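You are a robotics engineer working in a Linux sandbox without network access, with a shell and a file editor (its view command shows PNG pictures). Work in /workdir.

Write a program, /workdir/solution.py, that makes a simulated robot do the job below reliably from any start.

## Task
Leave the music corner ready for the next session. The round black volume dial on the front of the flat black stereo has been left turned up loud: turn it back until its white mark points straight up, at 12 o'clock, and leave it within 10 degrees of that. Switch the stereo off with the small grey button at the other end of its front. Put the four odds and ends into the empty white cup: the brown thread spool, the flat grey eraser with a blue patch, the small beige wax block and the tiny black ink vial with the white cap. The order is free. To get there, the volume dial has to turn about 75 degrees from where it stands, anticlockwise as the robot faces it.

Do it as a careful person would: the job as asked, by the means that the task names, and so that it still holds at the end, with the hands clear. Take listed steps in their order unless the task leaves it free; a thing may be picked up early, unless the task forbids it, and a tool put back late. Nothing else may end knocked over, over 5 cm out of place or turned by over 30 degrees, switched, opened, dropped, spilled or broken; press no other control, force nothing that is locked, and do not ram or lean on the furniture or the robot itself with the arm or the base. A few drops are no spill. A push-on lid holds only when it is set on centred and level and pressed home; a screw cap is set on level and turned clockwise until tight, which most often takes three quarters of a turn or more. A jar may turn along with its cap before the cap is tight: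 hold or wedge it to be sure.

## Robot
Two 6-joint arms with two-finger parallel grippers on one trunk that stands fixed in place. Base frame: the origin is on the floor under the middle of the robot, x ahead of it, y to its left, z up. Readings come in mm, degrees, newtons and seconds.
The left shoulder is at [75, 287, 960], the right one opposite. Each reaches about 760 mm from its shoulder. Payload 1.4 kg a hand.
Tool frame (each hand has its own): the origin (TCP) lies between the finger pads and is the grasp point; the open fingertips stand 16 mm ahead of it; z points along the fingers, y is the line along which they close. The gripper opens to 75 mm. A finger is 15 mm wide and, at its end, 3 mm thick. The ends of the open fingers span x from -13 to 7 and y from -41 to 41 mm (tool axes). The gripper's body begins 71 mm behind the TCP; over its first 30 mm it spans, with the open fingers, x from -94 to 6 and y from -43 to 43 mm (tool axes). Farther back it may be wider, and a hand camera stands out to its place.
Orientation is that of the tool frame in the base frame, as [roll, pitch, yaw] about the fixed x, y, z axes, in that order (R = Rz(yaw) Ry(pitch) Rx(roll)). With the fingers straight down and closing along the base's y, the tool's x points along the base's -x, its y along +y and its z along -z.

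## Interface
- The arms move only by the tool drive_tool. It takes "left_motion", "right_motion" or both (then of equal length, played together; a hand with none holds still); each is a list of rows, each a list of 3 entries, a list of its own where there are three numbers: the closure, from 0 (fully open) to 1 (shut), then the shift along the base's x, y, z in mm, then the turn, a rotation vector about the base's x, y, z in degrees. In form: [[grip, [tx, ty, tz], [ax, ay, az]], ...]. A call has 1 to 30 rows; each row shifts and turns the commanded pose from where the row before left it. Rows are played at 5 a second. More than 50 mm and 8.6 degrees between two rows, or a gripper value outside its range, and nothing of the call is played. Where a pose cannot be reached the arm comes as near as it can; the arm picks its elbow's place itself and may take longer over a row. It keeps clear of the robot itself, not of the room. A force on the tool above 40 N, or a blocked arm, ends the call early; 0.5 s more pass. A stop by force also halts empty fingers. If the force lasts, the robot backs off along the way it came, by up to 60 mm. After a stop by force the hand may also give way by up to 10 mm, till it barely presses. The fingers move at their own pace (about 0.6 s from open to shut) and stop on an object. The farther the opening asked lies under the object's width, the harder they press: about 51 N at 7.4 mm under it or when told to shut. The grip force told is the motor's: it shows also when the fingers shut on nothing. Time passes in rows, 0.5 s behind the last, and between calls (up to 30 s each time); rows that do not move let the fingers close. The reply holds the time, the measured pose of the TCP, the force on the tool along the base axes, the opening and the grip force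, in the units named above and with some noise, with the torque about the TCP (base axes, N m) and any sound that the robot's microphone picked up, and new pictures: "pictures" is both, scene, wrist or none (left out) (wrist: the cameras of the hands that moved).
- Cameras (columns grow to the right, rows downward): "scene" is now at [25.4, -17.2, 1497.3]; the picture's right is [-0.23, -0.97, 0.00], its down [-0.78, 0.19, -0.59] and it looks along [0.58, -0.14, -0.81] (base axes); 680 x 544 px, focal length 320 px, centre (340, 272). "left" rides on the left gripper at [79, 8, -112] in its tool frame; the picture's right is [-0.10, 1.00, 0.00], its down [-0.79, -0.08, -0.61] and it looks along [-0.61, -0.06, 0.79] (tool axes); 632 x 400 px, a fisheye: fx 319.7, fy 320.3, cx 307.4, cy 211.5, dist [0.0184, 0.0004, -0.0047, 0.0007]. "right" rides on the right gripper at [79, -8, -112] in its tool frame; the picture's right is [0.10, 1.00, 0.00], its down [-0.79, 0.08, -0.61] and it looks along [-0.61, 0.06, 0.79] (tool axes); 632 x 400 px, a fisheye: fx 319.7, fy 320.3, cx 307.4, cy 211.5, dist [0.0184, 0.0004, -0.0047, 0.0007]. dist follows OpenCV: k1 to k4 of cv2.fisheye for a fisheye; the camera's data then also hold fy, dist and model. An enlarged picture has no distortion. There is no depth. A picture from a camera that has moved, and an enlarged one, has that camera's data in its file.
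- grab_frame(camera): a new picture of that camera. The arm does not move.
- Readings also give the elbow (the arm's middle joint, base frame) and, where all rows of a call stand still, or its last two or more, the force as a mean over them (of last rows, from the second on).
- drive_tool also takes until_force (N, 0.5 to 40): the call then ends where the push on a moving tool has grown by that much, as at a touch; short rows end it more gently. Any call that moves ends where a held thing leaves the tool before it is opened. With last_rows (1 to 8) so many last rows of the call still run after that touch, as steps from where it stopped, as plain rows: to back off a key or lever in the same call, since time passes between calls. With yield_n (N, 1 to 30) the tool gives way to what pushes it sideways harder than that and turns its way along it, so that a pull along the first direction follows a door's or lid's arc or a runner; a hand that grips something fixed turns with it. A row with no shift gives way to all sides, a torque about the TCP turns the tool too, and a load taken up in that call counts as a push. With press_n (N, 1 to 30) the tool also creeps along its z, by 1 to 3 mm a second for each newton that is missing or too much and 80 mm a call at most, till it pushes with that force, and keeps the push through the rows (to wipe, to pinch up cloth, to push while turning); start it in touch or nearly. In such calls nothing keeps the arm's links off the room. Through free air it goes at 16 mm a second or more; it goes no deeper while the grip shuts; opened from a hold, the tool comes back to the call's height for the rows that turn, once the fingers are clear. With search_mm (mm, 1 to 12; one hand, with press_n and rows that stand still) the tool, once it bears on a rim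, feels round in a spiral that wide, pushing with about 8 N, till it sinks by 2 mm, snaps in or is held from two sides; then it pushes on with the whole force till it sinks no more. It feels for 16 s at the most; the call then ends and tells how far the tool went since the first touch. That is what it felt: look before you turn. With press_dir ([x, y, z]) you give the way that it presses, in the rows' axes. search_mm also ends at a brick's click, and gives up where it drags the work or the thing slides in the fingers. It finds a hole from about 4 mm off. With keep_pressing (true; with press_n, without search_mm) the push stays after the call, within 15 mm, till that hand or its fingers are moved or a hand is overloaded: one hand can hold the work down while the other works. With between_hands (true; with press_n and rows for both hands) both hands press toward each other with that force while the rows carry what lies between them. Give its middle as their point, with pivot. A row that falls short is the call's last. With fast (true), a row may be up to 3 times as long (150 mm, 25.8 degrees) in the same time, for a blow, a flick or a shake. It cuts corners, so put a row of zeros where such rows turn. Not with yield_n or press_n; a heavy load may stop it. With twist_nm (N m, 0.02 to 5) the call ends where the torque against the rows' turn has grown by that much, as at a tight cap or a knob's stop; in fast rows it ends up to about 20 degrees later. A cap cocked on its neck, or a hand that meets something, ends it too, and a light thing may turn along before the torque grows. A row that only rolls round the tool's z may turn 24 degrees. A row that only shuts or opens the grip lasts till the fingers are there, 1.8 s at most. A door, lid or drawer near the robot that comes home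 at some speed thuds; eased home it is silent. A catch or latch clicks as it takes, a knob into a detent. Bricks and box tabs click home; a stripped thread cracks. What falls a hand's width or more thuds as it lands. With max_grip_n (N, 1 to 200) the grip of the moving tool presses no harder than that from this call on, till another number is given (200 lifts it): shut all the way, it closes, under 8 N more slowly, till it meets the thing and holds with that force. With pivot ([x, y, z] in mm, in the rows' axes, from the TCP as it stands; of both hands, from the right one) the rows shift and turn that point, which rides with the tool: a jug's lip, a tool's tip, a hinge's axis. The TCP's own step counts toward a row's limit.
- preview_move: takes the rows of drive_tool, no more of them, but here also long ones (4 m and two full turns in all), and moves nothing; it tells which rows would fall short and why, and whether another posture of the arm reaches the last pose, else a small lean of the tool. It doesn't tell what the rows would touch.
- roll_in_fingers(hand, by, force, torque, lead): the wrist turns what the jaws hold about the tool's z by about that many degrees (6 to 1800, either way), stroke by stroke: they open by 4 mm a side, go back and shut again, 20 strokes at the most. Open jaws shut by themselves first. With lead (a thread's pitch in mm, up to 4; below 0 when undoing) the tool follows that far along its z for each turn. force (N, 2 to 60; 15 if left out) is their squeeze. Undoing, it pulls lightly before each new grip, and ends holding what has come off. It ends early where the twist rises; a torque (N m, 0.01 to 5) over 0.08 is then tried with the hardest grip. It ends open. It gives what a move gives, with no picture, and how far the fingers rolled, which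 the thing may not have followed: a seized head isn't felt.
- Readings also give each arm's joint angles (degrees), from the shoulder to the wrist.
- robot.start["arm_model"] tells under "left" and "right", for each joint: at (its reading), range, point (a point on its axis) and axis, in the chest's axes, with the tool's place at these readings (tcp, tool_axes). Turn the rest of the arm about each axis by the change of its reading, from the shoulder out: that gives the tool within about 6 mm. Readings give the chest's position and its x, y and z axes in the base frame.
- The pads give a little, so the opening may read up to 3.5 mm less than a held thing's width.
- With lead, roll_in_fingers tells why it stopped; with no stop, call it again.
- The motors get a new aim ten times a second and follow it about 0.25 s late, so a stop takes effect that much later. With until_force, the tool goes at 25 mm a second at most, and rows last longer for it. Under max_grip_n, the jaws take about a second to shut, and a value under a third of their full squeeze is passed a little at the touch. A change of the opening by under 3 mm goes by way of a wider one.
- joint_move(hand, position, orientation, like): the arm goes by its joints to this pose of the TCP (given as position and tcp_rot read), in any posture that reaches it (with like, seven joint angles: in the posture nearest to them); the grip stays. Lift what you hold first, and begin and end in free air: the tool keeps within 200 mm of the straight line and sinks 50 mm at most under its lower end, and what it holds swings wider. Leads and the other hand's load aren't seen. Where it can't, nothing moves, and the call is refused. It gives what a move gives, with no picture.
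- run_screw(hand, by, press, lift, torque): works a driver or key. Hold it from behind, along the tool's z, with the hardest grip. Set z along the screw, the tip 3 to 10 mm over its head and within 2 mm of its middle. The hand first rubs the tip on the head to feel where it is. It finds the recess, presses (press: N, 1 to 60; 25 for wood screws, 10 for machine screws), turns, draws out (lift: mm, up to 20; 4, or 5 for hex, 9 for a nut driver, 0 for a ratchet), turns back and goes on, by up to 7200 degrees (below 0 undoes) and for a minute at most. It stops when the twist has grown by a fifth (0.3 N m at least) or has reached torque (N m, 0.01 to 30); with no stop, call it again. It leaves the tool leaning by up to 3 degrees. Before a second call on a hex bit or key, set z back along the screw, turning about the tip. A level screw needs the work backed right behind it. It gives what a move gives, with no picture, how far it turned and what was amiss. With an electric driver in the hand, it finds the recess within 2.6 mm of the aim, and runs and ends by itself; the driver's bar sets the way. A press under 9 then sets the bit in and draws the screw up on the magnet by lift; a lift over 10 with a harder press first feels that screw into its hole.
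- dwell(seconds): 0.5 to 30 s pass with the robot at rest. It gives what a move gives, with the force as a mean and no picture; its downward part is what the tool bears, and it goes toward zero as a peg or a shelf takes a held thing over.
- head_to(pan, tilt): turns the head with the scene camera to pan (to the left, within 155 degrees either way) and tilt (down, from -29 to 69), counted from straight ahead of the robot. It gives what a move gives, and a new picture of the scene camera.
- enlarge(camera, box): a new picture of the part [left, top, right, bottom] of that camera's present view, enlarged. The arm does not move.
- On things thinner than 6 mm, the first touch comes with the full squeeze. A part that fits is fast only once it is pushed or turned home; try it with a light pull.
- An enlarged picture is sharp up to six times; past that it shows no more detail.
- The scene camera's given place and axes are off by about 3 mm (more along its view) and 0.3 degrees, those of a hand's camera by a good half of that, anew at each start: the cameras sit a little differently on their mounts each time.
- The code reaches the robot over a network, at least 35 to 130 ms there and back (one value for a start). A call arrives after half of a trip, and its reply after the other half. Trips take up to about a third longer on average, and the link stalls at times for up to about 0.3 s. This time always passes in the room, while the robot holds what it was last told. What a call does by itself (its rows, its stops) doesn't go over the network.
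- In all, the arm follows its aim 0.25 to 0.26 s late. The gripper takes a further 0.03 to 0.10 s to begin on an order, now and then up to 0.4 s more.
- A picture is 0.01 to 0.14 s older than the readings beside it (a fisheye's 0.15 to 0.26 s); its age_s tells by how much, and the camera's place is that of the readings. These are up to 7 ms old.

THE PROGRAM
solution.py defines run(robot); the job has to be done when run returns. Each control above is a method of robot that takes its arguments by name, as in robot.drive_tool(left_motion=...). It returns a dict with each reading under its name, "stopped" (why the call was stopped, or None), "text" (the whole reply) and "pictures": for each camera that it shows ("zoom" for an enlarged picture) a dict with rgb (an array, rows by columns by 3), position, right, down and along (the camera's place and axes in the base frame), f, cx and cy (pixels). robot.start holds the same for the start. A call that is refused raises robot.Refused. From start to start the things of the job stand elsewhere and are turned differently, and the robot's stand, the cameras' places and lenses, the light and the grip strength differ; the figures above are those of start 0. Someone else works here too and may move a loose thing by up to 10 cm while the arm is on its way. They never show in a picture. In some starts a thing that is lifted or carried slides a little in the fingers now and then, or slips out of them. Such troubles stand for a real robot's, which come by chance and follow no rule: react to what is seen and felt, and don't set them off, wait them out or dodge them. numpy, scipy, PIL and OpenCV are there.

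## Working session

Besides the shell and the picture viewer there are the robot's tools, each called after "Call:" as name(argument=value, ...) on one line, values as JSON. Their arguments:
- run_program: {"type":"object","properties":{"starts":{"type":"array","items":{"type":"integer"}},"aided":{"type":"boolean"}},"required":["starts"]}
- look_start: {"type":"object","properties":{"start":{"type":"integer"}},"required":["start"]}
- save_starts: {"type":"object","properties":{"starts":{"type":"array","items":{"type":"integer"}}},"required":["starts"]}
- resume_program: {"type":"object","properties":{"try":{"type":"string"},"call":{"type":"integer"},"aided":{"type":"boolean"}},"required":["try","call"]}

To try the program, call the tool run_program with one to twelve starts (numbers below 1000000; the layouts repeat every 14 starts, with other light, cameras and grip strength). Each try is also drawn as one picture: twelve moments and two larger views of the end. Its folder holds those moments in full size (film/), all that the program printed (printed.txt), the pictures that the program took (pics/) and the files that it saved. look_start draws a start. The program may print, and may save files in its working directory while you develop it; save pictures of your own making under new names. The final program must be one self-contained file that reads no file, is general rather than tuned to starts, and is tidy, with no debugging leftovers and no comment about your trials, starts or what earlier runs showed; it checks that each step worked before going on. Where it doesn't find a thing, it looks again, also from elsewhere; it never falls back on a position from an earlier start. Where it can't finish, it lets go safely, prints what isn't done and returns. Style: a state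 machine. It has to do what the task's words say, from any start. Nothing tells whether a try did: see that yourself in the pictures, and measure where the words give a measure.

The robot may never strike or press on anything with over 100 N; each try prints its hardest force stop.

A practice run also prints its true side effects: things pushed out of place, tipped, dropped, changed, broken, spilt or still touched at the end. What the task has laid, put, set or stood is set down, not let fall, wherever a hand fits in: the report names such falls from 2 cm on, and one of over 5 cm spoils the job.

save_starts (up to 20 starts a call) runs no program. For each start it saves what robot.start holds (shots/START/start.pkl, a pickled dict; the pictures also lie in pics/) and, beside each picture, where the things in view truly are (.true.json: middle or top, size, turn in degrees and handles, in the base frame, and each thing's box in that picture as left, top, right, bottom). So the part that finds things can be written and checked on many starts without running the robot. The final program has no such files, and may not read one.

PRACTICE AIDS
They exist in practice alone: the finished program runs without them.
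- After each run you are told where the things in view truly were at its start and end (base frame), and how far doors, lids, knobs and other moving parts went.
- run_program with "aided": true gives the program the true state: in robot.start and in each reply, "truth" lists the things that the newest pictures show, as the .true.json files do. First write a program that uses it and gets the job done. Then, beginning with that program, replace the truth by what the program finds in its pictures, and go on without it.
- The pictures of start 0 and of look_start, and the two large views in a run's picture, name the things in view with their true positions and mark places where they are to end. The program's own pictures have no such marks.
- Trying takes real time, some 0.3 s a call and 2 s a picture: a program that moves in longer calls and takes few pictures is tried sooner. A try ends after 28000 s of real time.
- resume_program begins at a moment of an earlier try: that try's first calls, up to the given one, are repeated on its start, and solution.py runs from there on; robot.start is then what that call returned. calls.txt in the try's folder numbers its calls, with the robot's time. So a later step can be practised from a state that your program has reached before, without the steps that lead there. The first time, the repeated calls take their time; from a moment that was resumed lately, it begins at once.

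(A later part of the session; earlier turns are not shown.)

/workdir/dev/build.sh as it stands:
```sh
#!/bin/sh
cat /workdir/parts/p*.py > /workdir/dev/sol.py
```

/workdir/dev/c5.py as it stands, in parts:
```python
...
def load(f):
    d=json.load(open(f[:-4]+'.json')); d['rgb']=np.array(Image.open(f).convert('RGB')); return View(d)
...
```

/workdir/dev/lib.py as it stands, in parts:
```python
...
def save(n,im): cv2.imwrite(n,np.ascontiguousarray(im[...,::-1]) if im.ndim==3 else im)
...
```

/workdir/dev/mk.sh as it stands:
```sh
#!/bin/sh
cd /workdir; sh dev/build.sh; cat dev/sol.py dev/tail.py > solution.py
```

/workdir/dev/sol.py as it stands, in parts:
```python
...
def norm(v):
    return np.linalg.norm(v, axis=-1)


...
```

```bash
cd /workdir; cat parts/p6_job.py; cat dev/tail.py
```

```text
# ---------------------------------------------------------------- the job

ODDS = ("wax", "spool", "vial", "eraser")  # the tallest goes in first; the flat eraser lies on the others
STEPS = {**{name: f"the {name} is not known to be in the cup" for name in ODDS},
         "dial": "the dial's mark is not at 12 o'clock", "button": "the stereo is not switched off"}
PLANNERS = {"dial": (plan_pinch, ["right"]), "button": (plan_press, ["left"]),
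            **{name: (plan_pick, ["right", "left"]) for name in ODDS}}
PARK = {side: (np.array([240.0, -350.0 * sign, 970.0]), facing(-15 * sign, 5)) for side, sign in MIRROR.items()}
IN_FRONT = np.array([580.0, -70.0, DESK])  # where the head's wide view is aimed
BEFORE_DIAL = np.array([-140.0, -200.0, 0.0])  # and its close view, as a place on the stereo
LOOKOUTS = (("right", 25), ("right", -5), ("right", 50), ("left", -20), ("left", -45))  # hand and azimuth
LEAST_MATCH = {"stereo": 0.4, "vial": 0.48}  # glints and displays keep these from matching as well as the others
GRIP_N = 20.0
GOOD_GAP, FAIR_GAP = 10.0, 6.0  # between the hand and what it is not to touch
SHIFTS = (16.0, 27.0, 38.0, 60.0, 85.0)  # how far from its place the cup may go when it is in the way
NEAR_HOME = 43.0  # from farther off it is put back at the end
DEEP_ENOUGH = 16.0  # a thing is let go only when it reaches this far into the cup
DIAL_TOLERANCE, BACKLASH = 4.0, 0.5
MOST_TRIES = 10


def gap_of(pose):
    return pose.gap if pose else 0.0


class Job:
    """The state machine: each state is a method that returns the next one."""

    def __init__(self, robot):
        self.robot = robot
        self.arms = {side: Arm(robot, side) for side in MIRROR}
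        self.scene = self.wide = self.desk = None
        self.things = {}   # what stands on the desk, by name
        self.unseen = Counter()  # searches that didn't find a thing: a poorer match will do after them
        self.missed = {}   # where a hand's camera looked for a thing in vain
        self.refuted = defaultdict(list)  # where the fingers shut on a thing in vain
        self.spots = {}    # what is in the cup: its place there, its radius and its height
        self.blocked = []  # the same for places in the cup where the present load met something
        self.cup_home = self.cup_left = None  # the cup's own place, and where the robot last left it
        self.angle = None  # of the dial's mark
        self.done, self.tries, self.put_off = set(), Counter(), Counter()
        self.step = self.arm = self.pose = self.origin = self.shift = None

    # Looking.

    def park(self):
        for side, arm in self.arms.items():
            if norm(arm.pos - PARK[side][0]) > 30:
                arm.travel(*PARK[side])
                if norm(arm.aim[0] - arm.read[0]) > 14:
                    arm.aim = arm.read

    def zoom(self, point, focal):
        """An enlarged view from the head, with this focal length."""
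        half = np.array(self.scene.clear.shape[::-1]) / 2
        reach = half * self.scene.focal[0] / focal
        middle = np.clip(self.scene.project(point), reach, 2 * half - reach)
        box = [int(round(edge)) for edge in (*(middle - reach), *(middle + reach))]
        return View(self.robot.enlarge(camera="scene", box=box)["pictures"]["zoom"])

    def others(self, *names):
        return [thing for name, thing in self.things.items() if name not in ("stereo", *names)]

    def seek(self, name, *views):
        """Notes where the first of these views that shows the thing has it. False if none does."""
        least = LEAST_MATCH.get(name, 0.6) + (0.12 if name in self.done else -0.06 * min(self.unseen[name], 2))
        finds = (find(view, name, self.desk, self.others(name), least, self.refuted[name], self.tries[name] > 0)
                 for view in views)
        thing = next(filter(None, finds), None)
        if thing is None:
            return False
        self.things[name] = thing
        self.done.discard(name)
        self.spots.pop(name, None)
        if name == "stereo":
            for part, at in (("case", CASE_AT), ("dial", DIAL_AT), ("button", BUTTON_AT)):
                self.things[part] = Thing(part, thing.place(at), thing.rot)
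        if name == "cup":
            if self.cup_left is None or norm(thing.pos - self.cup_left) > 25:  # someone else has put it there
                self.cup_home = thing.pos
            self.cup_left = thing.pos
        return True

    def close_up(self, name):
        """Takes a control's place from an enlarged view, and gives that view."""
        view = self.zoom(self.things[name].pos, 1900)
        found = find_control(view, self.things[name])
        if found.score > 0.25:
            self.things[name] = found
        return view

    def read_stereo(self):
        """Notes from the head whether the dial and the button are done."""
        self.angle = mark_angle(self.close_up("dial"), self.things["dial"])
        if self.angle is not None:
            tolerance = DIAL_TOLERANCE + (2 if "dial" in self.done else 0)
            (self.done.add if abs(self.angle) < tolerance else self.done.discard)("dial")
        (self.done.discard if displays_lit(self.wide, self.things["stereo"]) else self.done.add)("button")

    def far_control(self):
        """Where the head sees the control at the stereo's other end, which the working arm doesn't hide."""
        guess = self.things["button" if self.step == "dial" else "dial"]
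        return find_control(self.zoom(guess.pos, 1900), guess).pos

    def look(self):
        return self.arm.look(self.desk, self.others())

    def sight(self, name):
        """The thing as the hand's camera has it. None if it seems moved, unless the head saw it there again."""
        view, located = self.look()
        thing = self.things[name]
        nearer = [other for other in self.others(name) if norm(other.pos - view.pos) < norm(thing.pos - view.pos)]
        known = visible(view, nearer) * self.desk.backdrop(view)
        if in_sight(view, thing, known) < 0.45:
            return thing
        seen = fit(view, thing, known)
        if seen.score < 0.5 or norm(seen.pos - thing.pos) > (9 if located else 16):
            before, self.missed[name] = self.missed.get(name, np.inf), thing.pos
            return thing if norm(before - thing.pos) < 5 else None
        return seen.moved((thing.pos - seen.pos) / 2) if located else seen

    def come_over(self, name, height, hanging=TIP):
        """Brings the TCP to this height over its planned pose at a thing. False if the thing has been moved."""
        arm, pose = self.arm, self.pose
        offset = pose.pos - self.things[name].pos
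        seen = arm.travel(vantage(arm, pose, hanging), pose.rot) and self.sight(name)
        if not seen:
            return False
        hover = (seen.pos + offset) * (1, 1, 0) + height * Z
        seen = arm.go(lifted(hover, pose.rot, hanging), pose.rot) and arm.go(hover, pose.rot) and self.sight(name)
        if not seen:
            return False
        self.things[name], pose.pos = seen, seen.pos + offset
        arm.settle(pose.pos * (1, 1, 0) + (height - 3) * Z, (1.8, 1.8, 8))
        return True

    def open_over(self, name):
        self.arm.open_to(self.pose.opening)
        return self.come_over(name, self.things[name].points[:, 2].max() + TIP + 10)

    def holding(self):
        return self.arm.opening > self.origin.width - 6

    # States that look and decide.

    def survey(self):
        """With both arms out of the way, sees where everything is and what is done."""
        self.park()
        self.scene = View(self.robot.head_to(pan=-7, tilt=52)["pictures"]["scene"])
        self.wide = self.zoom(IN_FRONT, 700)
        self.things, self.desk, middle = {}, DeskMap(self.wide), IN_FRONT
        if self.seek("stereo", self.wide):
            self.read_stereo()
            middle = self.things["stereo"].place(BEFORE_DIAL)
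        close = self.zoom(middle, 1150)
        for name in ("cup", *ODDS):
            self.seek(name, close, self.wide)
        for view in (self.wide, close):
            self.desk.learn(view, self.others())
        return self.choose

    def choose(self):
        left = [step for step in STEPS if step not in self.done and self.tries[step] < MOST_TRIES]
        if not left:
            return self.return_cup
        self.step = min(left, key=self.put_off.__getitem__)
        self.tries[self.step] += 1
        return self.search

    def search(self):
        """Looks with the hands' cameras, from above the desk, for whatever the step needs and is missing."""
        needed = ("stereo", "cup", self.step) if self.step in ODDS else ("stereo",)
        in_cup = False
        for side, azimuth in LOOKOUTS:
            missing = [name for name in needed if name not in self.things]
            if not missing:
                break
            self.arm = self.arms[side]
            self.arm.travel(SHOULDER[side] + spin(Z, azimuth) @ (430, 0, -10), facing(azimuth, 10))
            view, _ = self.look()
            for name in missing:
                self.seek(name, view)
            if self.step in missing and "cup" in self.things:
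                in_cup = in_cup or shows_in_cup(view, self.things["cup"], self.step)
            self.park()
            if "stereo" in missing and "stereo" in self.things:
                self.read_stereo()
        missing = [name for name in needed if name not in self.things]
        if in_cup and self.step in missing:
            self.done.add(self.step)
        if self.step in self.done:
            return self.choose
        self.unseen.update(missing)
        return self.postpone if missing else self.plan

    def postpone(self):
        """Lets the other steps go first: they may clear the view or the way."""
        self.put_off[self.step] += 1
        self.tries[self.step] += 1
        return self.survey

    def plan(self):
        """Chooses the hand and its pose for the step; where the cup is in the way, has it shifted first."""
        if self.step == "button":
            self.close_up("button")
        planner, sides = PLANNERS[self.step]
        self.pose = None
        for side in sides:
            pose_among = partial(planner, self.arms[side], self.things[self.step])
            pose = pose_among(self.others(self.step))
            if gap_of(pose) < GOOD_GAP and "cup" in self.things:
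                self.shift = self.best_shift(pose_among, max(gap_of(pose) + 3, FAIR_GAP))
                if self.shift is not None:
                    return self.shift_cup
            if gap_of(pose) > gap_of(self.pose):
                self.pose, self.arm = pose, self.arms[side]
            if gap_of(self.pose) >= FAIR_GAP:
                break
        if self.pose is None or (self.pose.gap < FAIR_GAP and not self.put_off[self.step]):
            return self.postpone
        return {"dial": self.reach_dial, "button": self.press}.get(self.step, self.approach)

    # Making room.

    def shift_hold(self, shift):
        """The pose and the arm by which the cup can be shifted so, or None."""
        for arm in self.arms.values():
            pose = plan_shift(arm, self.things["cup"], shift, self.others("cup"))
            if pose:
                return pose, arm
        return None

    def free_way(self, shift):
        """Whether the cup can go so far without meeting anything, and then stands well on the bare desk."""
        way = [self.things["cup"].moved(shift * part) for part in (0.4, 0.7, 1.0)]
        return (self.desk.holds(way[-1].pos + rings((CUP_R + 10, 0)), bare=True).all()
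                and all(at.distance(thing.points).min() > 10 for at in way for thing in self.others("cup")))

    def best_shift(self, pose_among, least):
        """A small shift of the cup that widens the step's gap beyond least, or None."""
        cup, rest, best = self.things["cup"], self.others("cup", self.step), None
        for distance in SHIFTS:
            if least > (FAIR_GAP if distance > NEAR_HOME else GOOD_GAP + 3):
                break
            for shift in self.cup_home - cup.pos + spin(Z, range(0, 360, 30)) @ (distance, 0, 0):
                if norm(shift) > 8 and self.free_way(shift):
                    gap = gap_of(pose_among([cup.moved(shift), *rest]))
                    if gap > least and self.shift_hold(shift):
                        best, least = shift, gap
        return best

    def return_cup(self):
        """At the end, brings the cup back near its place if it had to go far."""
        self.tries["cup"] += 1
        if "cup" not in self.things or self.tries["cup"] > MOST_TRIES:
            return self.finish
        back = self.cup_home - self.things["cup"].pos
        if norm(back) > NEAR_HOME:
            for short in (10, 20, 30):
                self.shift = back - short * unit(back)
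                if self.free_way(self.shift) and self.shift_hold(self.shift):
                    return self.shift_cup
            print("The cup could not be put back.")
        return self.finish

    def shift_cup(self):
        pose, arm = self.pose, self.arm = self.shift_hold(self.shift)
        if not self.open_over("cup"):
            return self.withdraw
        arm.advance(pose.pos, -Z, 12, 14)
        arm.open_to(0, max_grip_n=GRIP_N)
        if 1 < arm.opening < 12:
            start = arm.pos
            if arm.nudge(14 * Z) and arm.nudge(self.shift):
                arm.advance(start + self.shift - 2 * Z, -Z, 5, 6)
            self.cup_left = self.cup_left + (arm.pos - start) * (1, 1, 0)
        arm.open_to(pose.opening)
        return self.withdraw

    # States that put a thing into the cup.

    def approach(self):
        return self.grip if self.open_over(self.step) else self.withdraw

    def grip(self):
        arm, pose = self.arm, self.pose
        arm.advance(pose.pos, -Z, 12, 14)
        arm.open_to(0, max_grip_n=GRIP_N)
        if not any(-7 < arm.opening - width < 6 for width in self.things[self.step].kind.size):
            self.refuted[self.step].append(self.things[self.step].pos)
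            arm.open_to(pose.opening)
            return self.withdraw
        arm.load = held(self.things.pop(self.step), arm.pos, arm.rot, arm.opening)
        self.origin, self.blocked = Pose(arm.pos, arm.rot, pose.opening, width=arm.opening), []
        arm.rise(HANGING)
        return self.carry if self.holding() else self.withdraw

    def carry(self):
        arm, taken = self.arm, [*self.spots.values(), *self.blocked]
        pose = self.pose = plan_place(arm, self.origin.width, self.things["cup"], taken, self.others("cup"))
        if pose is None:
            return self.put_back
        hanging = -(arm.load.points @ pose.rot.T)[:, 2].min()
        arrived = self.come_over("cup", DESK + CUP_H + 12 + hanging, HANGING)
        if not self.holding():
            return self.withdraw
        return self.release if arrived else self.refind_cup

    def release(self):
        arm = self.arm
        arm.advance(self.pose.pos, -Z, 8, 11)
        if not self.holding():
            return self.withdraw
        points = carried(arm.load.points, arm.pos, arm.rot)
        spot, lowest = (points.mean(0) - self.things["cup"].pos) * (1, 1, 0), points[:, 2].min()
        if lowest > DESK + CUP_H - DEEP_ENOUGH / 2 ** len(self.blocked):
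            self.blocked.append((spot, 0, lowest - DESK - CUP_FLOOR))
            return self.refind_cup
        arm.open_to(self.pose.opening)
        self.done.add(self.step)
        self.spots[self.step] = spot, arm.load.kind.size[0] / 2 + 1, np.ptp(points[:, 2])
        return self.withdraw

    def refind_cup(self):
        """The cup has been moved or touched: finds it again from the head, the load still in the hand."""
        self.tries[self.step] += 1
        self.arm.rise(HANGING)
        self.park()
        if not self.holding():
            return self.withdraw
        if self.tries[self.step] > MOST_TRIES or not self.seek("cup", self.zoom(self.things["cup"].pos, 1150)):
            return self.put_back
        return self.carry

    def put_back(self):
        arm, origin = self.arm, self.origin
        arm.rise(HANGING)
        arm.travel(lifted(origin.pos, origin.rot, HANGING), origin.rot)
        self.look()
        arm.go(origin.pos + 30 * Z, origin.rot)
        arm.advance(origin.pos, -Z, 8, 11)
        arm.open_to(origin.opening)
        return self.withdraw

    def withdraw(self):
        self.arm.load = None
        self.arm.rise()
        return self.survey

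    # States that work the stereo.

    def come_before(self, way, run_up):
        """Brings the fingers to the start of the last part of the way.

        False if the stereo has been moved meanwhile, or the fingers' true place isn't known."""
        arm, pose = self.arm, self.pose
        ready, before = pose.pos - run_up * way, self.far_control()
        arm.open_to(pose.opening, max_grip_n=GRIP_N)
        if not arm.travel(lifted(ready, pose.rot), pose.rot) or norm(self.far_control() - before) > 5:
            return False
        located = self.look()[1]
        if not arm.go(ready + 15 * Z, pose.rot) or not (self.look()[1] or located):
            return False
        arm.go(ready, pose.rot)
        arm.settle(ready, (3, 3, 4))
        return True

    def strokes(self):
        count = int(abs(self.angle) / STROKE) + 1
        return [self.angle / count + np.sign(self.angle) * BACKLASH] * count

    def reach_dial(self):
        if self.angle is None:
            return self.postpone
        pose, dial = self.pose, self.things["dial"]
        start = spin(dial.rot[:, 0], self.strokes()[0] / 2)
        pose.pos, pose.rot = dial.pos + start @ (pose.pos - dial.pos), start @ pose.rot
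        return self.turn_dial if self.come_before(way_in(pose.rot, dial), RUN_UP) else self.withdraw

    def turn_dial(self):
        arm, pose, dial = self.arm, self.pose, self.things["dial"]
        axis = dial.rot[:, 0]
        arm.advance(pose.pos, way_in(pose.rot, dial), 7, 10)
        for count, stroke in enumerate(self.strokes()):
            if count:
                arm.open_to(pose.opening)
                arm.swing(dial.pos, stroke * axis)
                arm.settle(pose.pos, (3, 3, 3), tries=3)
            arm.open_to(0, max_grip_n=GRIP_N)
            if not -8 < arm.opening - pose.width < 4 or not arm.swing(dial.pos, -stroke * axis):
                break
        arm.open_to(pose.opening)
        arm.nudge(8 * Z - RUN_UP * way_in(arm.rot, dial))
        return self.withdraw

    def press(self):
        inward = self.things["button"].rot[:, 0]
        if self.come_before(inward, 20):
            self.arm.advance(self.pose.pos + 12 * inward, inward, 3, 9)
            self.arm.nudge(20 * Z - 25 * inward)
        return self.withdraw

    # States that end.

    def recover(self):
        """After a refused call: sets down what is held and looks anew, unless that keeps happening."""
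        self.tries["refused"] += 1
        if self.tries["refused"] > MOST_TRIES:
            return self.finish
        for arm in self.arms.values():
            arm.aim = arm.read
        if self.arm is None:
            return self.survey
        return self.put_back if self.arm.load else self.withdraw

    def finish(self):
        left = [text for step, text in STEPS.items() if step not in self.done]
        print("Not done: " + "; ".join(left) + "." if left else "The music corner is ready.")


def run(robot):
    job = Job(robot)
    state = job.survey
    while state:
        try:
            state = state()
        except robot.Refused as refusal:
            print("Refused:", refusal)
            state = job.recover


import sys; sys.path.insert(0,'/workdir/dev')
from harness import Rec, instrument
_run=run
def run(robot):
    robot=Rec(robot); instrument(globals(),robot)
    try: _run(robot)
    finally: robot.close()
```

```bash
cd /workdir/runs/024_start233; ls pics | grep png | tr '\n' ' '; echo; python3 - <<'E'
import glob,os
from PIL import Image, ImageDraw
fs=[f for f in sorted(glob.glob('pics/*.png')) if ('right' in f or 'left' in f)]
ims=[]
for f in fs[2:26]:
    im=Image.open(f).convert('RGB').resize((395,250)); ImageDraw.Draw(im).text((4,4),os.path.basename(f),fill=(255,255,0)); ims.append(im)
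W=Image.new('RGB',(395*4,250*((len(ims)+3)//4)))
for i,im in enumerate(ims): W.paste(im,(395*(i%4),250*(i//4)))
W.save('/workdir/dev/o.png')
E
```

```text
000_left.png 000_right.png 000_scene.png 003_scene.png 004_zoom.png 005_zoom.png 006_zoom.png 011_right.png 016_right.png 027_right.png 033_scene.png 034_zoom.png 035_zoom.png 036_zoom.png 040_right.png 045_right.png 050_right.png 055_left.png 060_left.png 067_right.png 072_right.png 083_right.png 087_right.png 106_scene.png 107_zoom.png 108_zoom.png 109_zoom.png 114_right.png 118_right.png 130_right.png 135_right.png 148_scene.png 149_zoom.png 150_zoom.png 151_zoom.png 155_right.png 160_right.png 169_right.png 174_right.png 184_zoom.png 187_right.png 191_right.png 202_scene.png 203_zoom.png 204_zoom.png 205_zoom.png 210_right.png 214_right.png 234_scene.png 235_zoom.png 236_zoom.png 237_zoom.png 241_right.png 246_right.png 266_scene.png 267_zoom.png 268_zoom.png 269_zoom.png 270_zoom.png 273_zoom.png 275_right.png 278_right.png 315_scene.png 316_zoom.png 317_zoom.png 318_zoom.png 319_zoom.png 322_zoom.png 324_right.png 327_right.png 341_scene.png 342_zoom.png 343_zoom.png 344_zoom.png 345_zoom.png 346_zoom.png 349_zoom.png 351_left.png 354_left.png 369_scene.png 370_zoom.png 371_zoom.png 372_zoom.png 
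```

View /workdir/dev/o.png

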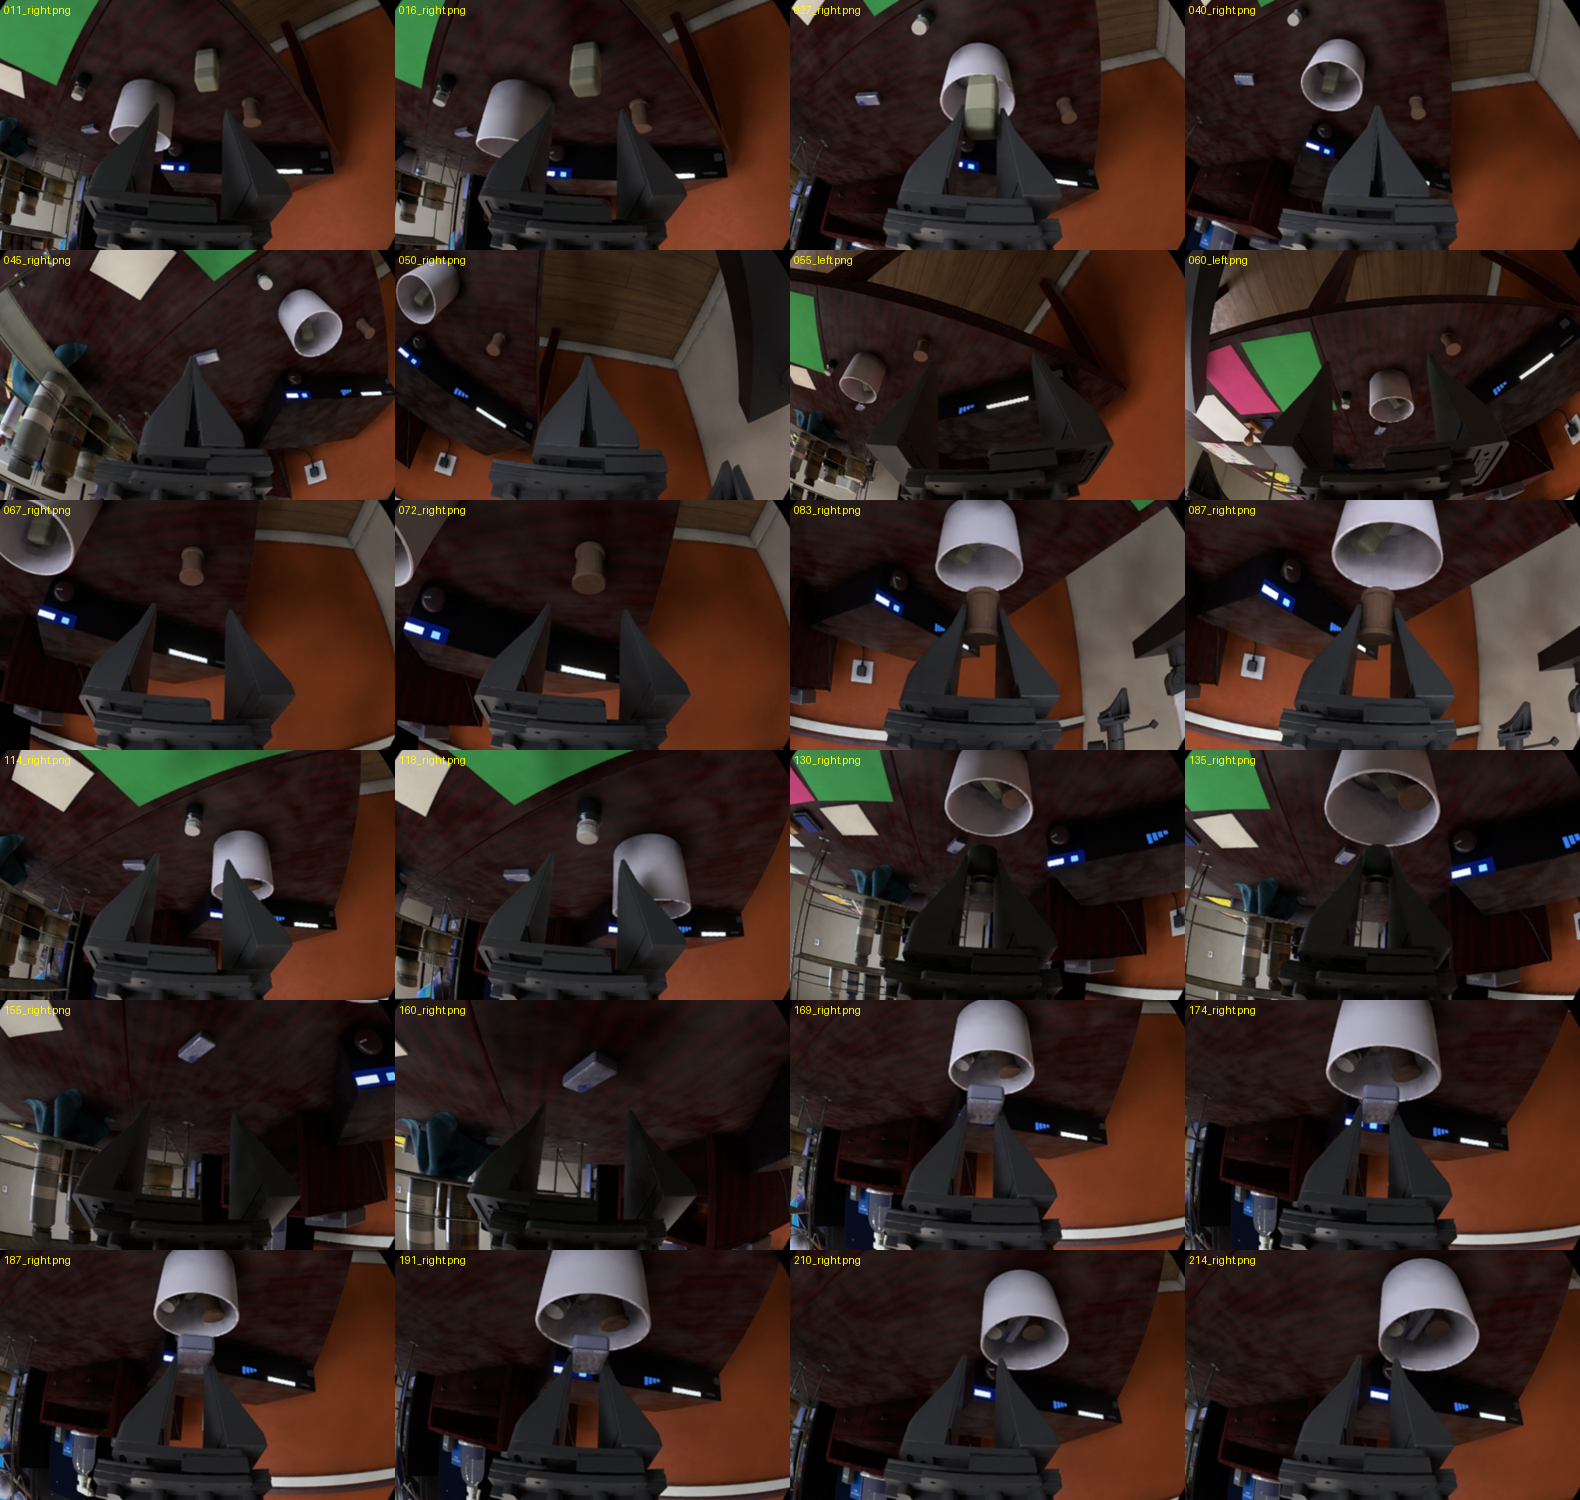

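```bash
cd /workdir; cat dev/harness.py; cat dev/sm.sh; ls runs/020_*/ -d; head -c 2500 runs/020_start168/log.txt 2>/dev/null || true
```

```text
# dev only: records calls
import sys, pickle, time
import numpy as np
np.set_printoptions(precision=1,suppress=True,linewidth=220)
class Rec:
    def __init__(s,robot):
        s._r=robot; s.start=robot.start; s.Refused=robot.Refused; s.n=0; s.calls=[]; s.truth={}; s.f=open('log.txt','w')
        s._t(robot.start)
    def _t(s,r):
        for t in r.get('truth') or []: s.truth[t['name']]=t
    def log(s,*a): print(*a,file=s.f,flush=True)
    def __getattr__(s,name):
        def call(**k):
            r=getattr(s._r,name)(**k); s.n+=1; s._t(r)
            q={a:b for a,b in r.items() if a!='pictures'}; s.calls.append((name,k,q))
            extra=[l for l in r.get('text','').split('\n') if (':' not in l or 'heard' in l or 'reach' in l)]
            for h in ('left','right'):
                if h+'_motion' in k:
                    rows=k[h+'_motion']
                    s.log(f"  #{s.n} {h[0]} n{len(rows)} g{rows[-1][0]:.2f} d{np.sum([x[1] for x in rows],0)} -> {np.array(r[h+'_position'])} w{r[h+'_opening']} G{r[h+'_grasp_force']} F{np.array(r[h+'_ft_force'])}",r['stopped'] or '',*extra)
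            return r
        return call
    def close(s): pickle.dump(s.calls,open('calls.pkl','wb')); s.f.close()
NM={'cup':'mixing cup','wax':'wax block','spool':'thread spool','vial':'ink vial','eraser':'eraser','dial':'volume dial','button':'stereo power button'}
def peek(s,side,name):
    if not s.truth: return ''
    s.truth.pop(NM[name],None); s.grab_frame(camera=side)
    return ' '.join(f"{n}{np.array(t['centre'])} t{t.get('tilt')} {t.get('foot_top_z')} {t.get('now','')}" for n in (name,'cup') for t in [s.truth.get(NM[n])] if t)
Rec.peek=peek
_orig={}
def instrument(G,robot):
    log=robot.log; Job,Arm=G['Job'],G['Arm']; rotvec=G['rotvec']
    def wrap(owner,name,after,before=None):
        get=(lambda:owner[name]) if isinstance(owner,dict) else (lambda:getattr(owner,name))
        f=_orig.setdefault((id(owner),name),get())
        def g(*a,**k):
            b=before(*a,**k) if before else None
            r=f(*a,**k); after(r,b,*a,**k); return r
        g.__name__=name
        if isinstance(owner,dict): owner[name]=g
        else: setattr(owner,name,g)
    def ang(R): return np.array([G['heading'](np.cross(R[:,1],[0,0,1])),np.degrees(np.arccos(-R[2,2])),np.degrees(np.arcsin(R[2,1]))]).round()
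    def tr(n):
        t=robot.truth.get(NM.get(n)); return '' if not t else f"(T{np.array(t['centre']).astype(int)}"+(f" t{t['tilt']}" if t.get('tilt') else '')+(f" now {t['now']}" if 'now' in t else '')+')'
    def sv(r,b,j):
        log('SURVEY',*[f'{n}{t.pos[:2].round()}{t.score:.2f}'+('' if t.upright else 'LYING') for n,t in j.things.items() if n not in('case','button')],'angle',j.angle and round(j.angle,1),sorted(j.done))
        if robot.truth: log('TRUTH',*[n+tr(n) for n in NM if n!='button'])
    wrap(Job,'survey',sv)
    wrap(Arm,'look',lambda r,b,a,*x:log('LOOK',r[1],rotvec(a.bend),a.offset))
    last={}
    wrap(G,'fit',lambda r,b,*a,**k:last.update(fit=r))
    wrap(Job,'sight',lambda r,b,j,n:log('THERE',n,'hidden' if 'fit' not in last else '%s %.2f %s'%(r is not None and r is not j.things[n],last['fit'].score,(last['fit'].pos-b)[:2]),'GONE' if r is None else '',tr(n)),lambda j,n:(last.clear(),j.things[n].pos.copy())[1])
    wrap(Job,'plan',lambda r,b,j:log('PLAN',j.step,r.__name__,r.__name__!='shift_cup' and j.pose and f'{j.arm.side} {j.pose.pos} {ang(j.pose.rot)} gap {j.pose.gap:.0f} open {j.pose.opening:.0f}',j.shift if r.__name__=='shift_cup' else ''))
    for n in ('plan_place',):
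        wrap(G,n,lambda r,b,a,*x,n=n:log('PLAN',n,a.side,r and f'{r.pos} {ang(r.rot)} gap {r.gap:.0f} open {r.opening:.0f}'+(f" above {G['carried'](a.load.points,r.pos,r.rot)[:,2].min()-764:.0f}" if n=='plan_place' else '')))
    wrap(Arm,'advance',lambda r,b,a,pos,*x:log('ADVANCED miss',a.pos-pos,'lag',a.read[0]-a.aim[0],robot.peek(a.side,robot.job.step) if a.load else ''))
    wrap(Arm,'settle',lambda r,b,a,pos,*x,**k:log('SETTLED',a.pos-pos))
    wrap(Arm,'swing',lambda r,b,a,*x:log('SWUNG',r,'off',a.pos-robot.job.pose.pos,'rot',rotvec(a.rot@robot.job.pose.rot.T),'w',a.opening,robot.peek(a.side,'dial').split(' cup')[0].split()[-1:]))
    wrap(Job,'__init__',lambda r,b,j,*x:setattr(robot,'job',j))
    for n in 'postpone shift_cup approach grip carry release refind_cup put_back withdraw reach_dial turn_dial press recover finish search'.split():
        wrap(Job,n,lambda *a:None,lambda j,n=n:log('==',n,j.step,'call',robot.n))
    wrap(Job,'far_control',lambda r,b,j:log('FAR',r))
#!/bin/sh
# one line per event worth a look
for d in "$@"; do echo "-- $d: $(grep -c '^  #' $d/log.txt) moves; $(grep '^==' $d/log.txt | awk '{print $2":"substr($3,1,2)}' | grep -v '^search\|^withdraw\|^grip\|^carry\|^turn' | sed 's/approach/a/;s/release/r/;s/reach_dial/d/;s/shift_cup/SH/;s/press/p/' | tr '\n' ' ')"
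grep "GONE\|THERE.*False\|LOOK False\|SWUNG False\|LYING" $d/log.txt | tr -s ' ' | cut -c1-200 | uniq | head -${N:-8}
grep "^  #" $d/log.txt | grep -v "F\[[^]]*\] *$" | grep -v "heard: click" | tr -s ' ' | cut -c1-170 | head -${N:-8}
grep "^TRUTH" $d/log.txt | tail -1 | tr -s ' ' | cut -c1-200
done
runs/020_start168/
runs/020_start169/
runs/020_start170/
runs/020_start171/
runs/020_start172/
runs/020_start173/
runs/020_start174/
runs/020_start175/
runs/020_start176/
runs/020_start177/
runs/020_start178/
runs/020_start179/
  #1 r n8 g0.00 d[ -51.3 -189.4  -53.4] -> [ 240.3 -349.8  971.2] w75.1 G0.0 F[6.2 0.4 3.3] 
  #2 l n10 g0.00 d[-25.2 289.2 -53.7] -> [241.3 350.3 971. ] w75.0 G0.0 F[4.2 1.3 1.9] 
SURVEY stereo[723.  20.]0.62 dial[ 711. -150.]0.67 cup[ 561. -194.]0.70 wax[ 496. -113.]0.82 spool[575. -24.]0.87LYING vial[ 514. -265.]0.68 eraser[ 677. -185.]0.92 angle 73.4 []
TRUTH cup(T[ 556 -196  796]) wax(T[ 491 -116  783]) spool(T[566 -28 778]) vial(T[ 509 -268  777]) eraser(T[ 671 -189  766]) dial(T[ 706 -153  786] now 75.0)
== search wax call 6
PLAN wax approach right [ 491.5 -111.2  802.4] [-25.  28.   0.] gap 39 open 50 
== approach wax call 6
  #7 r n2 g0.33 d[0. 0. 0.] -> [ 239.6 -349.5  971. ] w50.1 G0.1 F[-0.3  0.4  0.4] 
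  #8 r n14 g0.33 d[222.6 252.1 -97. ] -> [458.4 -99.4 873.9] w50.1 G0.0 F[-1.1 -1.9 -0.3] 
LOOK True [ 0.3 -1.1  1.4] [5.5 3.4 0.6]
THERE wax True 0.89 [1.2 0. ]  (T[ 491 -116  783])
  #11 r n2 g0.33 d[ 24.  -16.7  -0.6] -> [ 485.3 -114.5  876.4] w50.1 G0.0 F[-4.8 -3.3 -0.2] 
  #12 r n2 g0.33 d[  0.   0. -40.] -> [ 486.6 -113.2  840.7] w50.1 G0.0 F[ 0.1 -0.2  3.1] 
LOOK True [ 0.2 -1.   1.2] [5.1 4.8 0.6]
THERE wax True 0.88 [1. 0.]  (T[ 491 -116  783])
  #15 r n1 g0.33 d[-0.1 -2.1 -6. ] -> [ 486.7 -114.7  833.7] w50.1 G0.0 F[0.3 0.7 2.5] 
SETTLED [-0.2  1.3  4.3]
== grip wax call 15
  #16 r n2 g0.33 d[  0.2  -1.  -12. ] -> [ 488.4 -116.9  821.7] w50.1 G0.1 F[ 0.1 -0.1  2.1] 
  #17 r n2 g0.33 d[ -1.1   0.7 -12. ] -> [ 488.1 -117.5  809.7] w50.1 G0.0 F[-0.2 -0.1  1.3] 
  #18 r n1 g0.33 d[-0.9  1.1 -8. ] -> [ 486.4 -117.1  800.4] w50.1 G0.1 F[-0.8  0.8  1.2] 
ADVANCED miss [-0.5 -1.1 -1.3] lag [ 1.7 -1.3  6. ] 
  #19 r n2 g1.00 d[0. 0. 0.] -> [ 485.7 -117.1  797.7] w21.3 G18.1 F[1.5 1.2 1.8] 
  #20 r n11 g1.00 d[  1.   -1.3 121.9] -> [ 485.3 -118.1  905.4] w21.3 G18.1 F[-0.1  0.1 -2.9] 
== carry wax call 20
PLAN plan_place right [ 545.5 -197.9  821.8] [12. 14.  0.] gap 58 open 28 above 17
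  #21 r n9 g1.00 d[ 19.5 -93.1 -15. ] -> [ 503.5 -208.9  902.5] w21.3 G17.8 F[-11.1  -1.7  -3.3] 
LOOK True [ 0.7 -0.8  1.2] [ 4.1  5.8 -0.6]
THERE cup True 0.78 [-2.5  0.5]  (T[ 556 -196  796])
  #24 r n2 g1.00 d[35.   6.8  1.3] -> [ 539.4 -203.5  904. ] w21.6 G18.0 F[-14.7  -1.1  -4.4] 
  #25 r n1 g1.00 d[  0.    0.  -17.3] -> [ 541.7 -203.9  890.5] w21.6 G17.9 F[ 1.3 -0.1  1.7] 
LOOK True [ 0.8 -0.7  1.2] [ 4.3  6.3 -0.4]
THERE cup True 0.76 [-1.2  1. ]  (T[ 556 -196  796])
  #28 r n1 g1.00 d[-0.7  0.1 -6. ] -> [ 539.3 -203.7  880.3] w21.6 G17.5 F[8.  1.  1.3]
```

```bash
cd /workdir; ls runs/020_start*/ | head -20; ls runs | cut -c1-3 | uniq -c
```

```text
runs/020_start168/:
calls.pkl
calls.txt
film
film.png
log.txt
pics
printed.txt
solution.py

runs/020_start169/:
calls.pkl
calls.txt
film
film.png
log.txt
pics
printed.txt
solution.py

      1 002
      1 003
      1 004
      3 005
      1 006
     12 007
      2 008
      1 009
      1 010
      1 011
      1 012
      2 013
      3 014
      8 015
      8 016
      8 017
      6 018
      8 019
     12 020
      6 021
     12 022
      1 023
     12 024
```

```bash
cd /workdir/dev; cat > cy.py <<'E'
import pickle,glob,sys,re
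import numpy as np
for d in sorted(sum([glob.glob(a) for a in sys.argv[1:]],[])):
    try: calls=pickle.load(open(d+'/calls.pkl','rb'))
    except Exception: continue
    marks=[(int(l.split()[-1]),l.split()[1],l.split()[2]) for l in open(d+'/log.txt') if l.startswith('== ')]
    out=[];last=None;li=0
    for i,(n,k,r) in enumerate(calls):
        if n!='head_to': continue
        t=[t for t in r.get('truth') or [] if t['name']=='mixing cup']
        if not t: continue
        t=t[0]; y=t.get('yaw',t.get('turn')); c=np.array(t['centre'][:2])
        if last is not None:
            dy=(y-last[0]+180)%360-180; dp=np.linalg.norm(c-last[1])
            st=[m for m in marks if li<=m[0]<=i and m[1] in('shift_cup','release','turn_dial','press','refind_cup','grip')]
            if abs(dy)>=2 or dp>3: out.append(f"{st[-1][1][:5]+':'+st[-1][2][:3] if st else '-'} {dy:+.0f}°/{dp:.0f}")
        else: y0=y
        last=(y,c); li=i
    if last: print(d[-12:],f"total {(last[0]-y0+180)%360-180:+.0f}",' | '.join(out))
E
python3 - <<'E'
import pickle
c=pickle.load(open('/workdir/runs/020_start168/calls.pkl','rb'))
print([t for t in c[2][2]['truth'] if t['name']=='mixing cup'])
E
python3 cy.py '../runs/01[5-9]*' '../runs/02[01]*'
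```

```text
[{'name': 'mixing cup', 'centre': [556.0, -196.0, 796.0], 'size': [84.0, 83.0, 72.0], 'yaw': -57.0, 'tilt': 0, 'foot_top_z': [760.0, 832.0]}]
015_start101 total +3 relea:spo +3°/4 | relea:era +0°/6
015_start102 total +1 shift:dia +2°/41
015_start103 total -2 relea:via -2°/4 | relea:spo +0°/4
015_start104 total +0 
015_start106 total -2 shift:dia -2°/17
015_start107 total +3 relea:era -1°/5 | shift:dia +4°/24
015_start108 total +3 relea:spo -4°/5 | relea:era +2°/10 | shift:dia +6°/41
015_start110 total +6 shift:dia +5°/38
016_start106 total +2 shift:dia +2°/18
016_start112 total -1 relea:via -5°/6 | shift:era +1°/23 | shift:dia +2°/37
016_start113 total +0 
016_start115 total -1 
016_start118 total +2 shift:spo +3°/13
016_start121 total +0 relea:via -3°/4 | shift:dia +3°/27
016_start123 total +0 
016_start125 total +4 shift:dia +4°/25
017_start113 total -1 relea:via -2°/2
017_start127 total -2 
017_start128 total +0 
017_start130 total -2 shift:dia -2°/37
017_start131 total +1 
017_start133 total +13 relea:wax +0°/73 | shift:era +7°/14 | shift:dia +6°/21
017_start136 total +6 relea:wax +3°/6 | shift:dia +3°/45
017_start138 total +3 shift:dia +4°/36
018_start142 total +0 shift:spo -1°/22
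018_start145 total +0 relea:via +0°/7
018_start147 total +6 shift:spo +3°/14 | shift:dia +3°/23
018_start150 total +6 shift:spo +5°/15 | relea:via -1°/3 | relea:era -2°/4 | shift:dia +4°/48
018_start151 total -10 shift:spo -1°/41 | shift:via +0°/19 | relea:via +1°/6 | grip:era -10°/16 | shift:but +0°/49
018_start153 total -3 relea:wax -2°/9 | relea:era +2°/2 | shift:dia -3°/26
019_start153 total -8 relea:wax -2°/1 | relea:via -4°/5 | shift:dia -2°/31
019_start154 total +3 shift:era +1°/23 | shift:dia +0°/40
019_start155 total -3 relea:spo +0°/4 | relea:via -3°/5
019_start157 total +6 shift:spo +5°/38 | shift:spo +3°/24 | relea:era +0°/22
019_start158 total +4 shift:dia +5°/38
019_start160 total -13 shift:spo +0°/11 | shift:via +1°/27 | relea:via -14°/8
019_start162 total +31 grip:wax +2°/95 | shift:era +11°/38 | shift:era +10°/30 | shift:dia +8°/63
019_start163 total -1 shift:wax -2°/26 | shift:wax +0°/13 | grip:wax +3°/3 | relea:spo -2°/2 | relea:era +0°/6
020_start168 total +3 relea:via -4°/4 | shift:era +4°/28 | shift:dia +3°/29
020_start169 total +1 relea:via +3°/2 | relea:era -2°/2
020_start170 total -3 relea:via -4°/3
020_start171 total -2 shift:spo +1°/34 | relea:via -2°/2
020_start172 total -8 relea:via -3°/5 | shift:dia -5°/35
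020_start173 total -1 
020_start174 total -2 shift:spo +2°/15 | relea:via -2°/2 | relea:era -2°/2
020_start175 total +2 shift:dia +3°/25
020_start176 total +6 relea:spo -1°/3 | shift:dia +7°/16
020_start177 total -2 relea:via -2°/2 | relea:era +1°/6 | shift:dia +0°/25
020_start178 total +5 relea:wax -2°/3 | shift:dia +6°/44
020_start179 total -4 relea:spo -4°/7 | relea:via +0°/7
021_start180 total +9 shift:dia +7°/36
021_start181 total +9 shift:via +5°/24 | relea:era -1°/6 | shift:dia +5°/42
021_start182 total +4 relea:wax +1°/3 | shift:era +0°/15 | shift:era +2°/22 | shift:era +1°/12
021_start183 total +1 relea:via +2°/1
021_start184 total +0 shift:wax +0°/30
021_start185 total -2 relea:via -2°/4
```

```bash
cd /workdir; sh dev/mk.sh; tail -5 solution.py
```

```text
_run=run
def run(robot):
    robot=Rec(robot); instrument(globals(),robot)
    try: _run(robot)
    finally: robot.close()
```

Call:
run_program(starts=[230,233], aided=true)

```text
start 230: the program ran to its end; ended at 355 s after 258 calls; force stops 0; side effects: none; picture: runs/025_start230/film.png
truly, at the start (base frame, mm): thread spool middle [601.0, 7.0, 778.0], turned -45.0 degrees; mixing cup middle [557.0, -63.0, 796.0], turned -148.0 degrees; eraser middle [587.0, -280.0, 766.0], turned 162.0 degrees; wax block middle [508.0, -168.0, 783.0], turned 86.0 degrees; ink vial middle [545.0, -233.0, 777.0], turned -45.0 degrees; volume dial middle [741.0, -118.0, 786.0], turned to 75.0 degrees (shut -120.0, open 120.0); craft foam sheet middle [424.0, -269.0, 761.0]; craft foam sheet middle [304.0, -389.0, 761.0]; vial cap middle [545.0, -233.0, 793.0], turned -45.0 degrees; blank pulpboard coaster middle [520.0, -421.0, 761.0], turned -40.0 degrees; ink pad middle [439.0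, -495.0, 767.0], turned -45.0 degrees; rubber stamp middle [389.0, -551.0, 799.0], turned -35.0 degrees
truly, at the end (base frame, mm): thread spool middle [568.0, -54.0, 782.0], turned 23.0 degrees; mixing cup middle [557.0, -75.0, 796.0], turned -146.0 degrees; eraser middle [566.0, -73.0, 814.0], turned 113.0 degrees; wax block middle [547.0, -81.0, 787.0], turned 123.0 degrees; volume dial middle [741.0, -118.0, 786.0], turned to -0.1 degrees (shut -120.0, open 120.0); stereo power button middle [750.0, 227.0, 786.0], slid to -0.0 (shut 0.0, open 4.0); craft foam sheet middle [304.0, -389.0, 761.0]; craft foam sheet middle [424.0, -269.0, 761.0]; baren middle [74.0, -527.0, 790.0], turned -45.0 degrees; rubber stamp middle [389.0, -551.0, 799.0], turned -35.0 degrees; ink pad middle [439.0, -495.0, 767.0], turned -45.0 degrees; blank pulpboard coaster middle [520.0, -421.0, 761.0], turned -40.0 degrees; paper sheet middle [267.0, -660.0, 760.0]
truly, parts that move: volume dial turns from -120 (shut) to 120 (open) degrees: 75 at the start, -0.2 to 75.7 on the way, -0.1 at the end; stereo power button slides from 0 (shut) to 4 (open) mm: -0 at the start, -0 to 1.6 on the way, -0 at the end; left hutch drawer slides from 0 (shut) to 130 (open) mm: 0 at the start, 0 to 0 on the way, 0 at the end
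The music corner is ready.

start 233: the program ran to its end; ended at 391 s after 305 calls; force stops 0; side effects: none; picture: runs/025_start233/film.png
truly, at the start (base frame, mm): thread spool middle [530.0, 7.0, 778.0], turned -45.0 degrees; mixing cup middle [525.0, -148.0, 796.0], turned 144.0 degrees; eraser middle [634.0, -306.0, 766.0], turned -160.0 degrees; wax block middle [441.0, -61.0, 783.0], turned 14.0 degrees; ink vial middle [474.0, -233.0, 777.0], turned -45.0 degrees; volume dial middle [670.0, -118.0, 786.0], turned to 75.0 degrees (shut -120.0, open 120.0); stereo power button middle [679.0, 227.0, 786.0], slid to -0.0 (shut 0.0, open 4.0); craft foam sheet middle [354.0, -269.0, 761.0]; vial cap middle [474.0, -233.0, 793.0], turned -45.0 degrees; craft foam sheet middle [233.0, -389.0, 761.0]; blank pulpboard coaster middle [449.0, -421.0, 761.0], turned -40.0 degrees; ink pad middle [368.0, -495.0, 767.0], turned -45.0 degrees
truly, at the end (base frame, mm): thread spool middle [514.0, -151.0, 782.0], turned -17.0 degrees; mixing cup middle [525.0, -172.0, 796.0], turned 146.0 degrees; eraser middle [536.0, -167.0, 784.0], turned -48.0 degrees; wax block middle [502.0, -184.0, 788.0], turned 26.0 degrees; ink vial middle [531.0, -184.0, 775.0], turned -138.0 degrees; volume dial middle [670.0, -118.0, 786.0], turned to 2.0 degrees (shut -120.0, open 120.0); stereo power button middle [679.0, 227.0, 786.0], slid to -0.0 (shut 0.0, open 4.0); craft foam sheet middle [233.0, -389.0, 761.0]; craft foam sheet middle [354.0, -269.0, 761.0]; ink pad middle [368.0, -495.0, 767.0], turned -45.0 degrees; rubber stamp middle [318.0, -551.0, 799.0], turned -35.0 degrees; blank pulpboard coaster middle [449.0, -421.0, 761.0], turned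 -40.0 degrees; baren middle [4.0, -527.0, 790.0], turned -45.0 degrees; paper sheet middle [196.0, -660.0, 760.0]; vial cap middle [544.0, -194.0, 773.0], turned -138.0 degrees; paint bottle middle [535.0, -592.0, 1091.0], turned -26.0 degrees
truly, parts that move: volume dial turns from -120 (shut) to 120 (open) degrees: 75 at the start, 2 to 75 on the way, 2 at the end; stereo power button slides from 0 (shut) to 4 (open) mm: -0 at the start, -0 to 2 on the way, -0 at the end; left hutch drawer slides from 0 (shut) to 130 (open) mm: 0 at the start, 0 to 0 on the way, 0 at the end
The music corner is ready.
```

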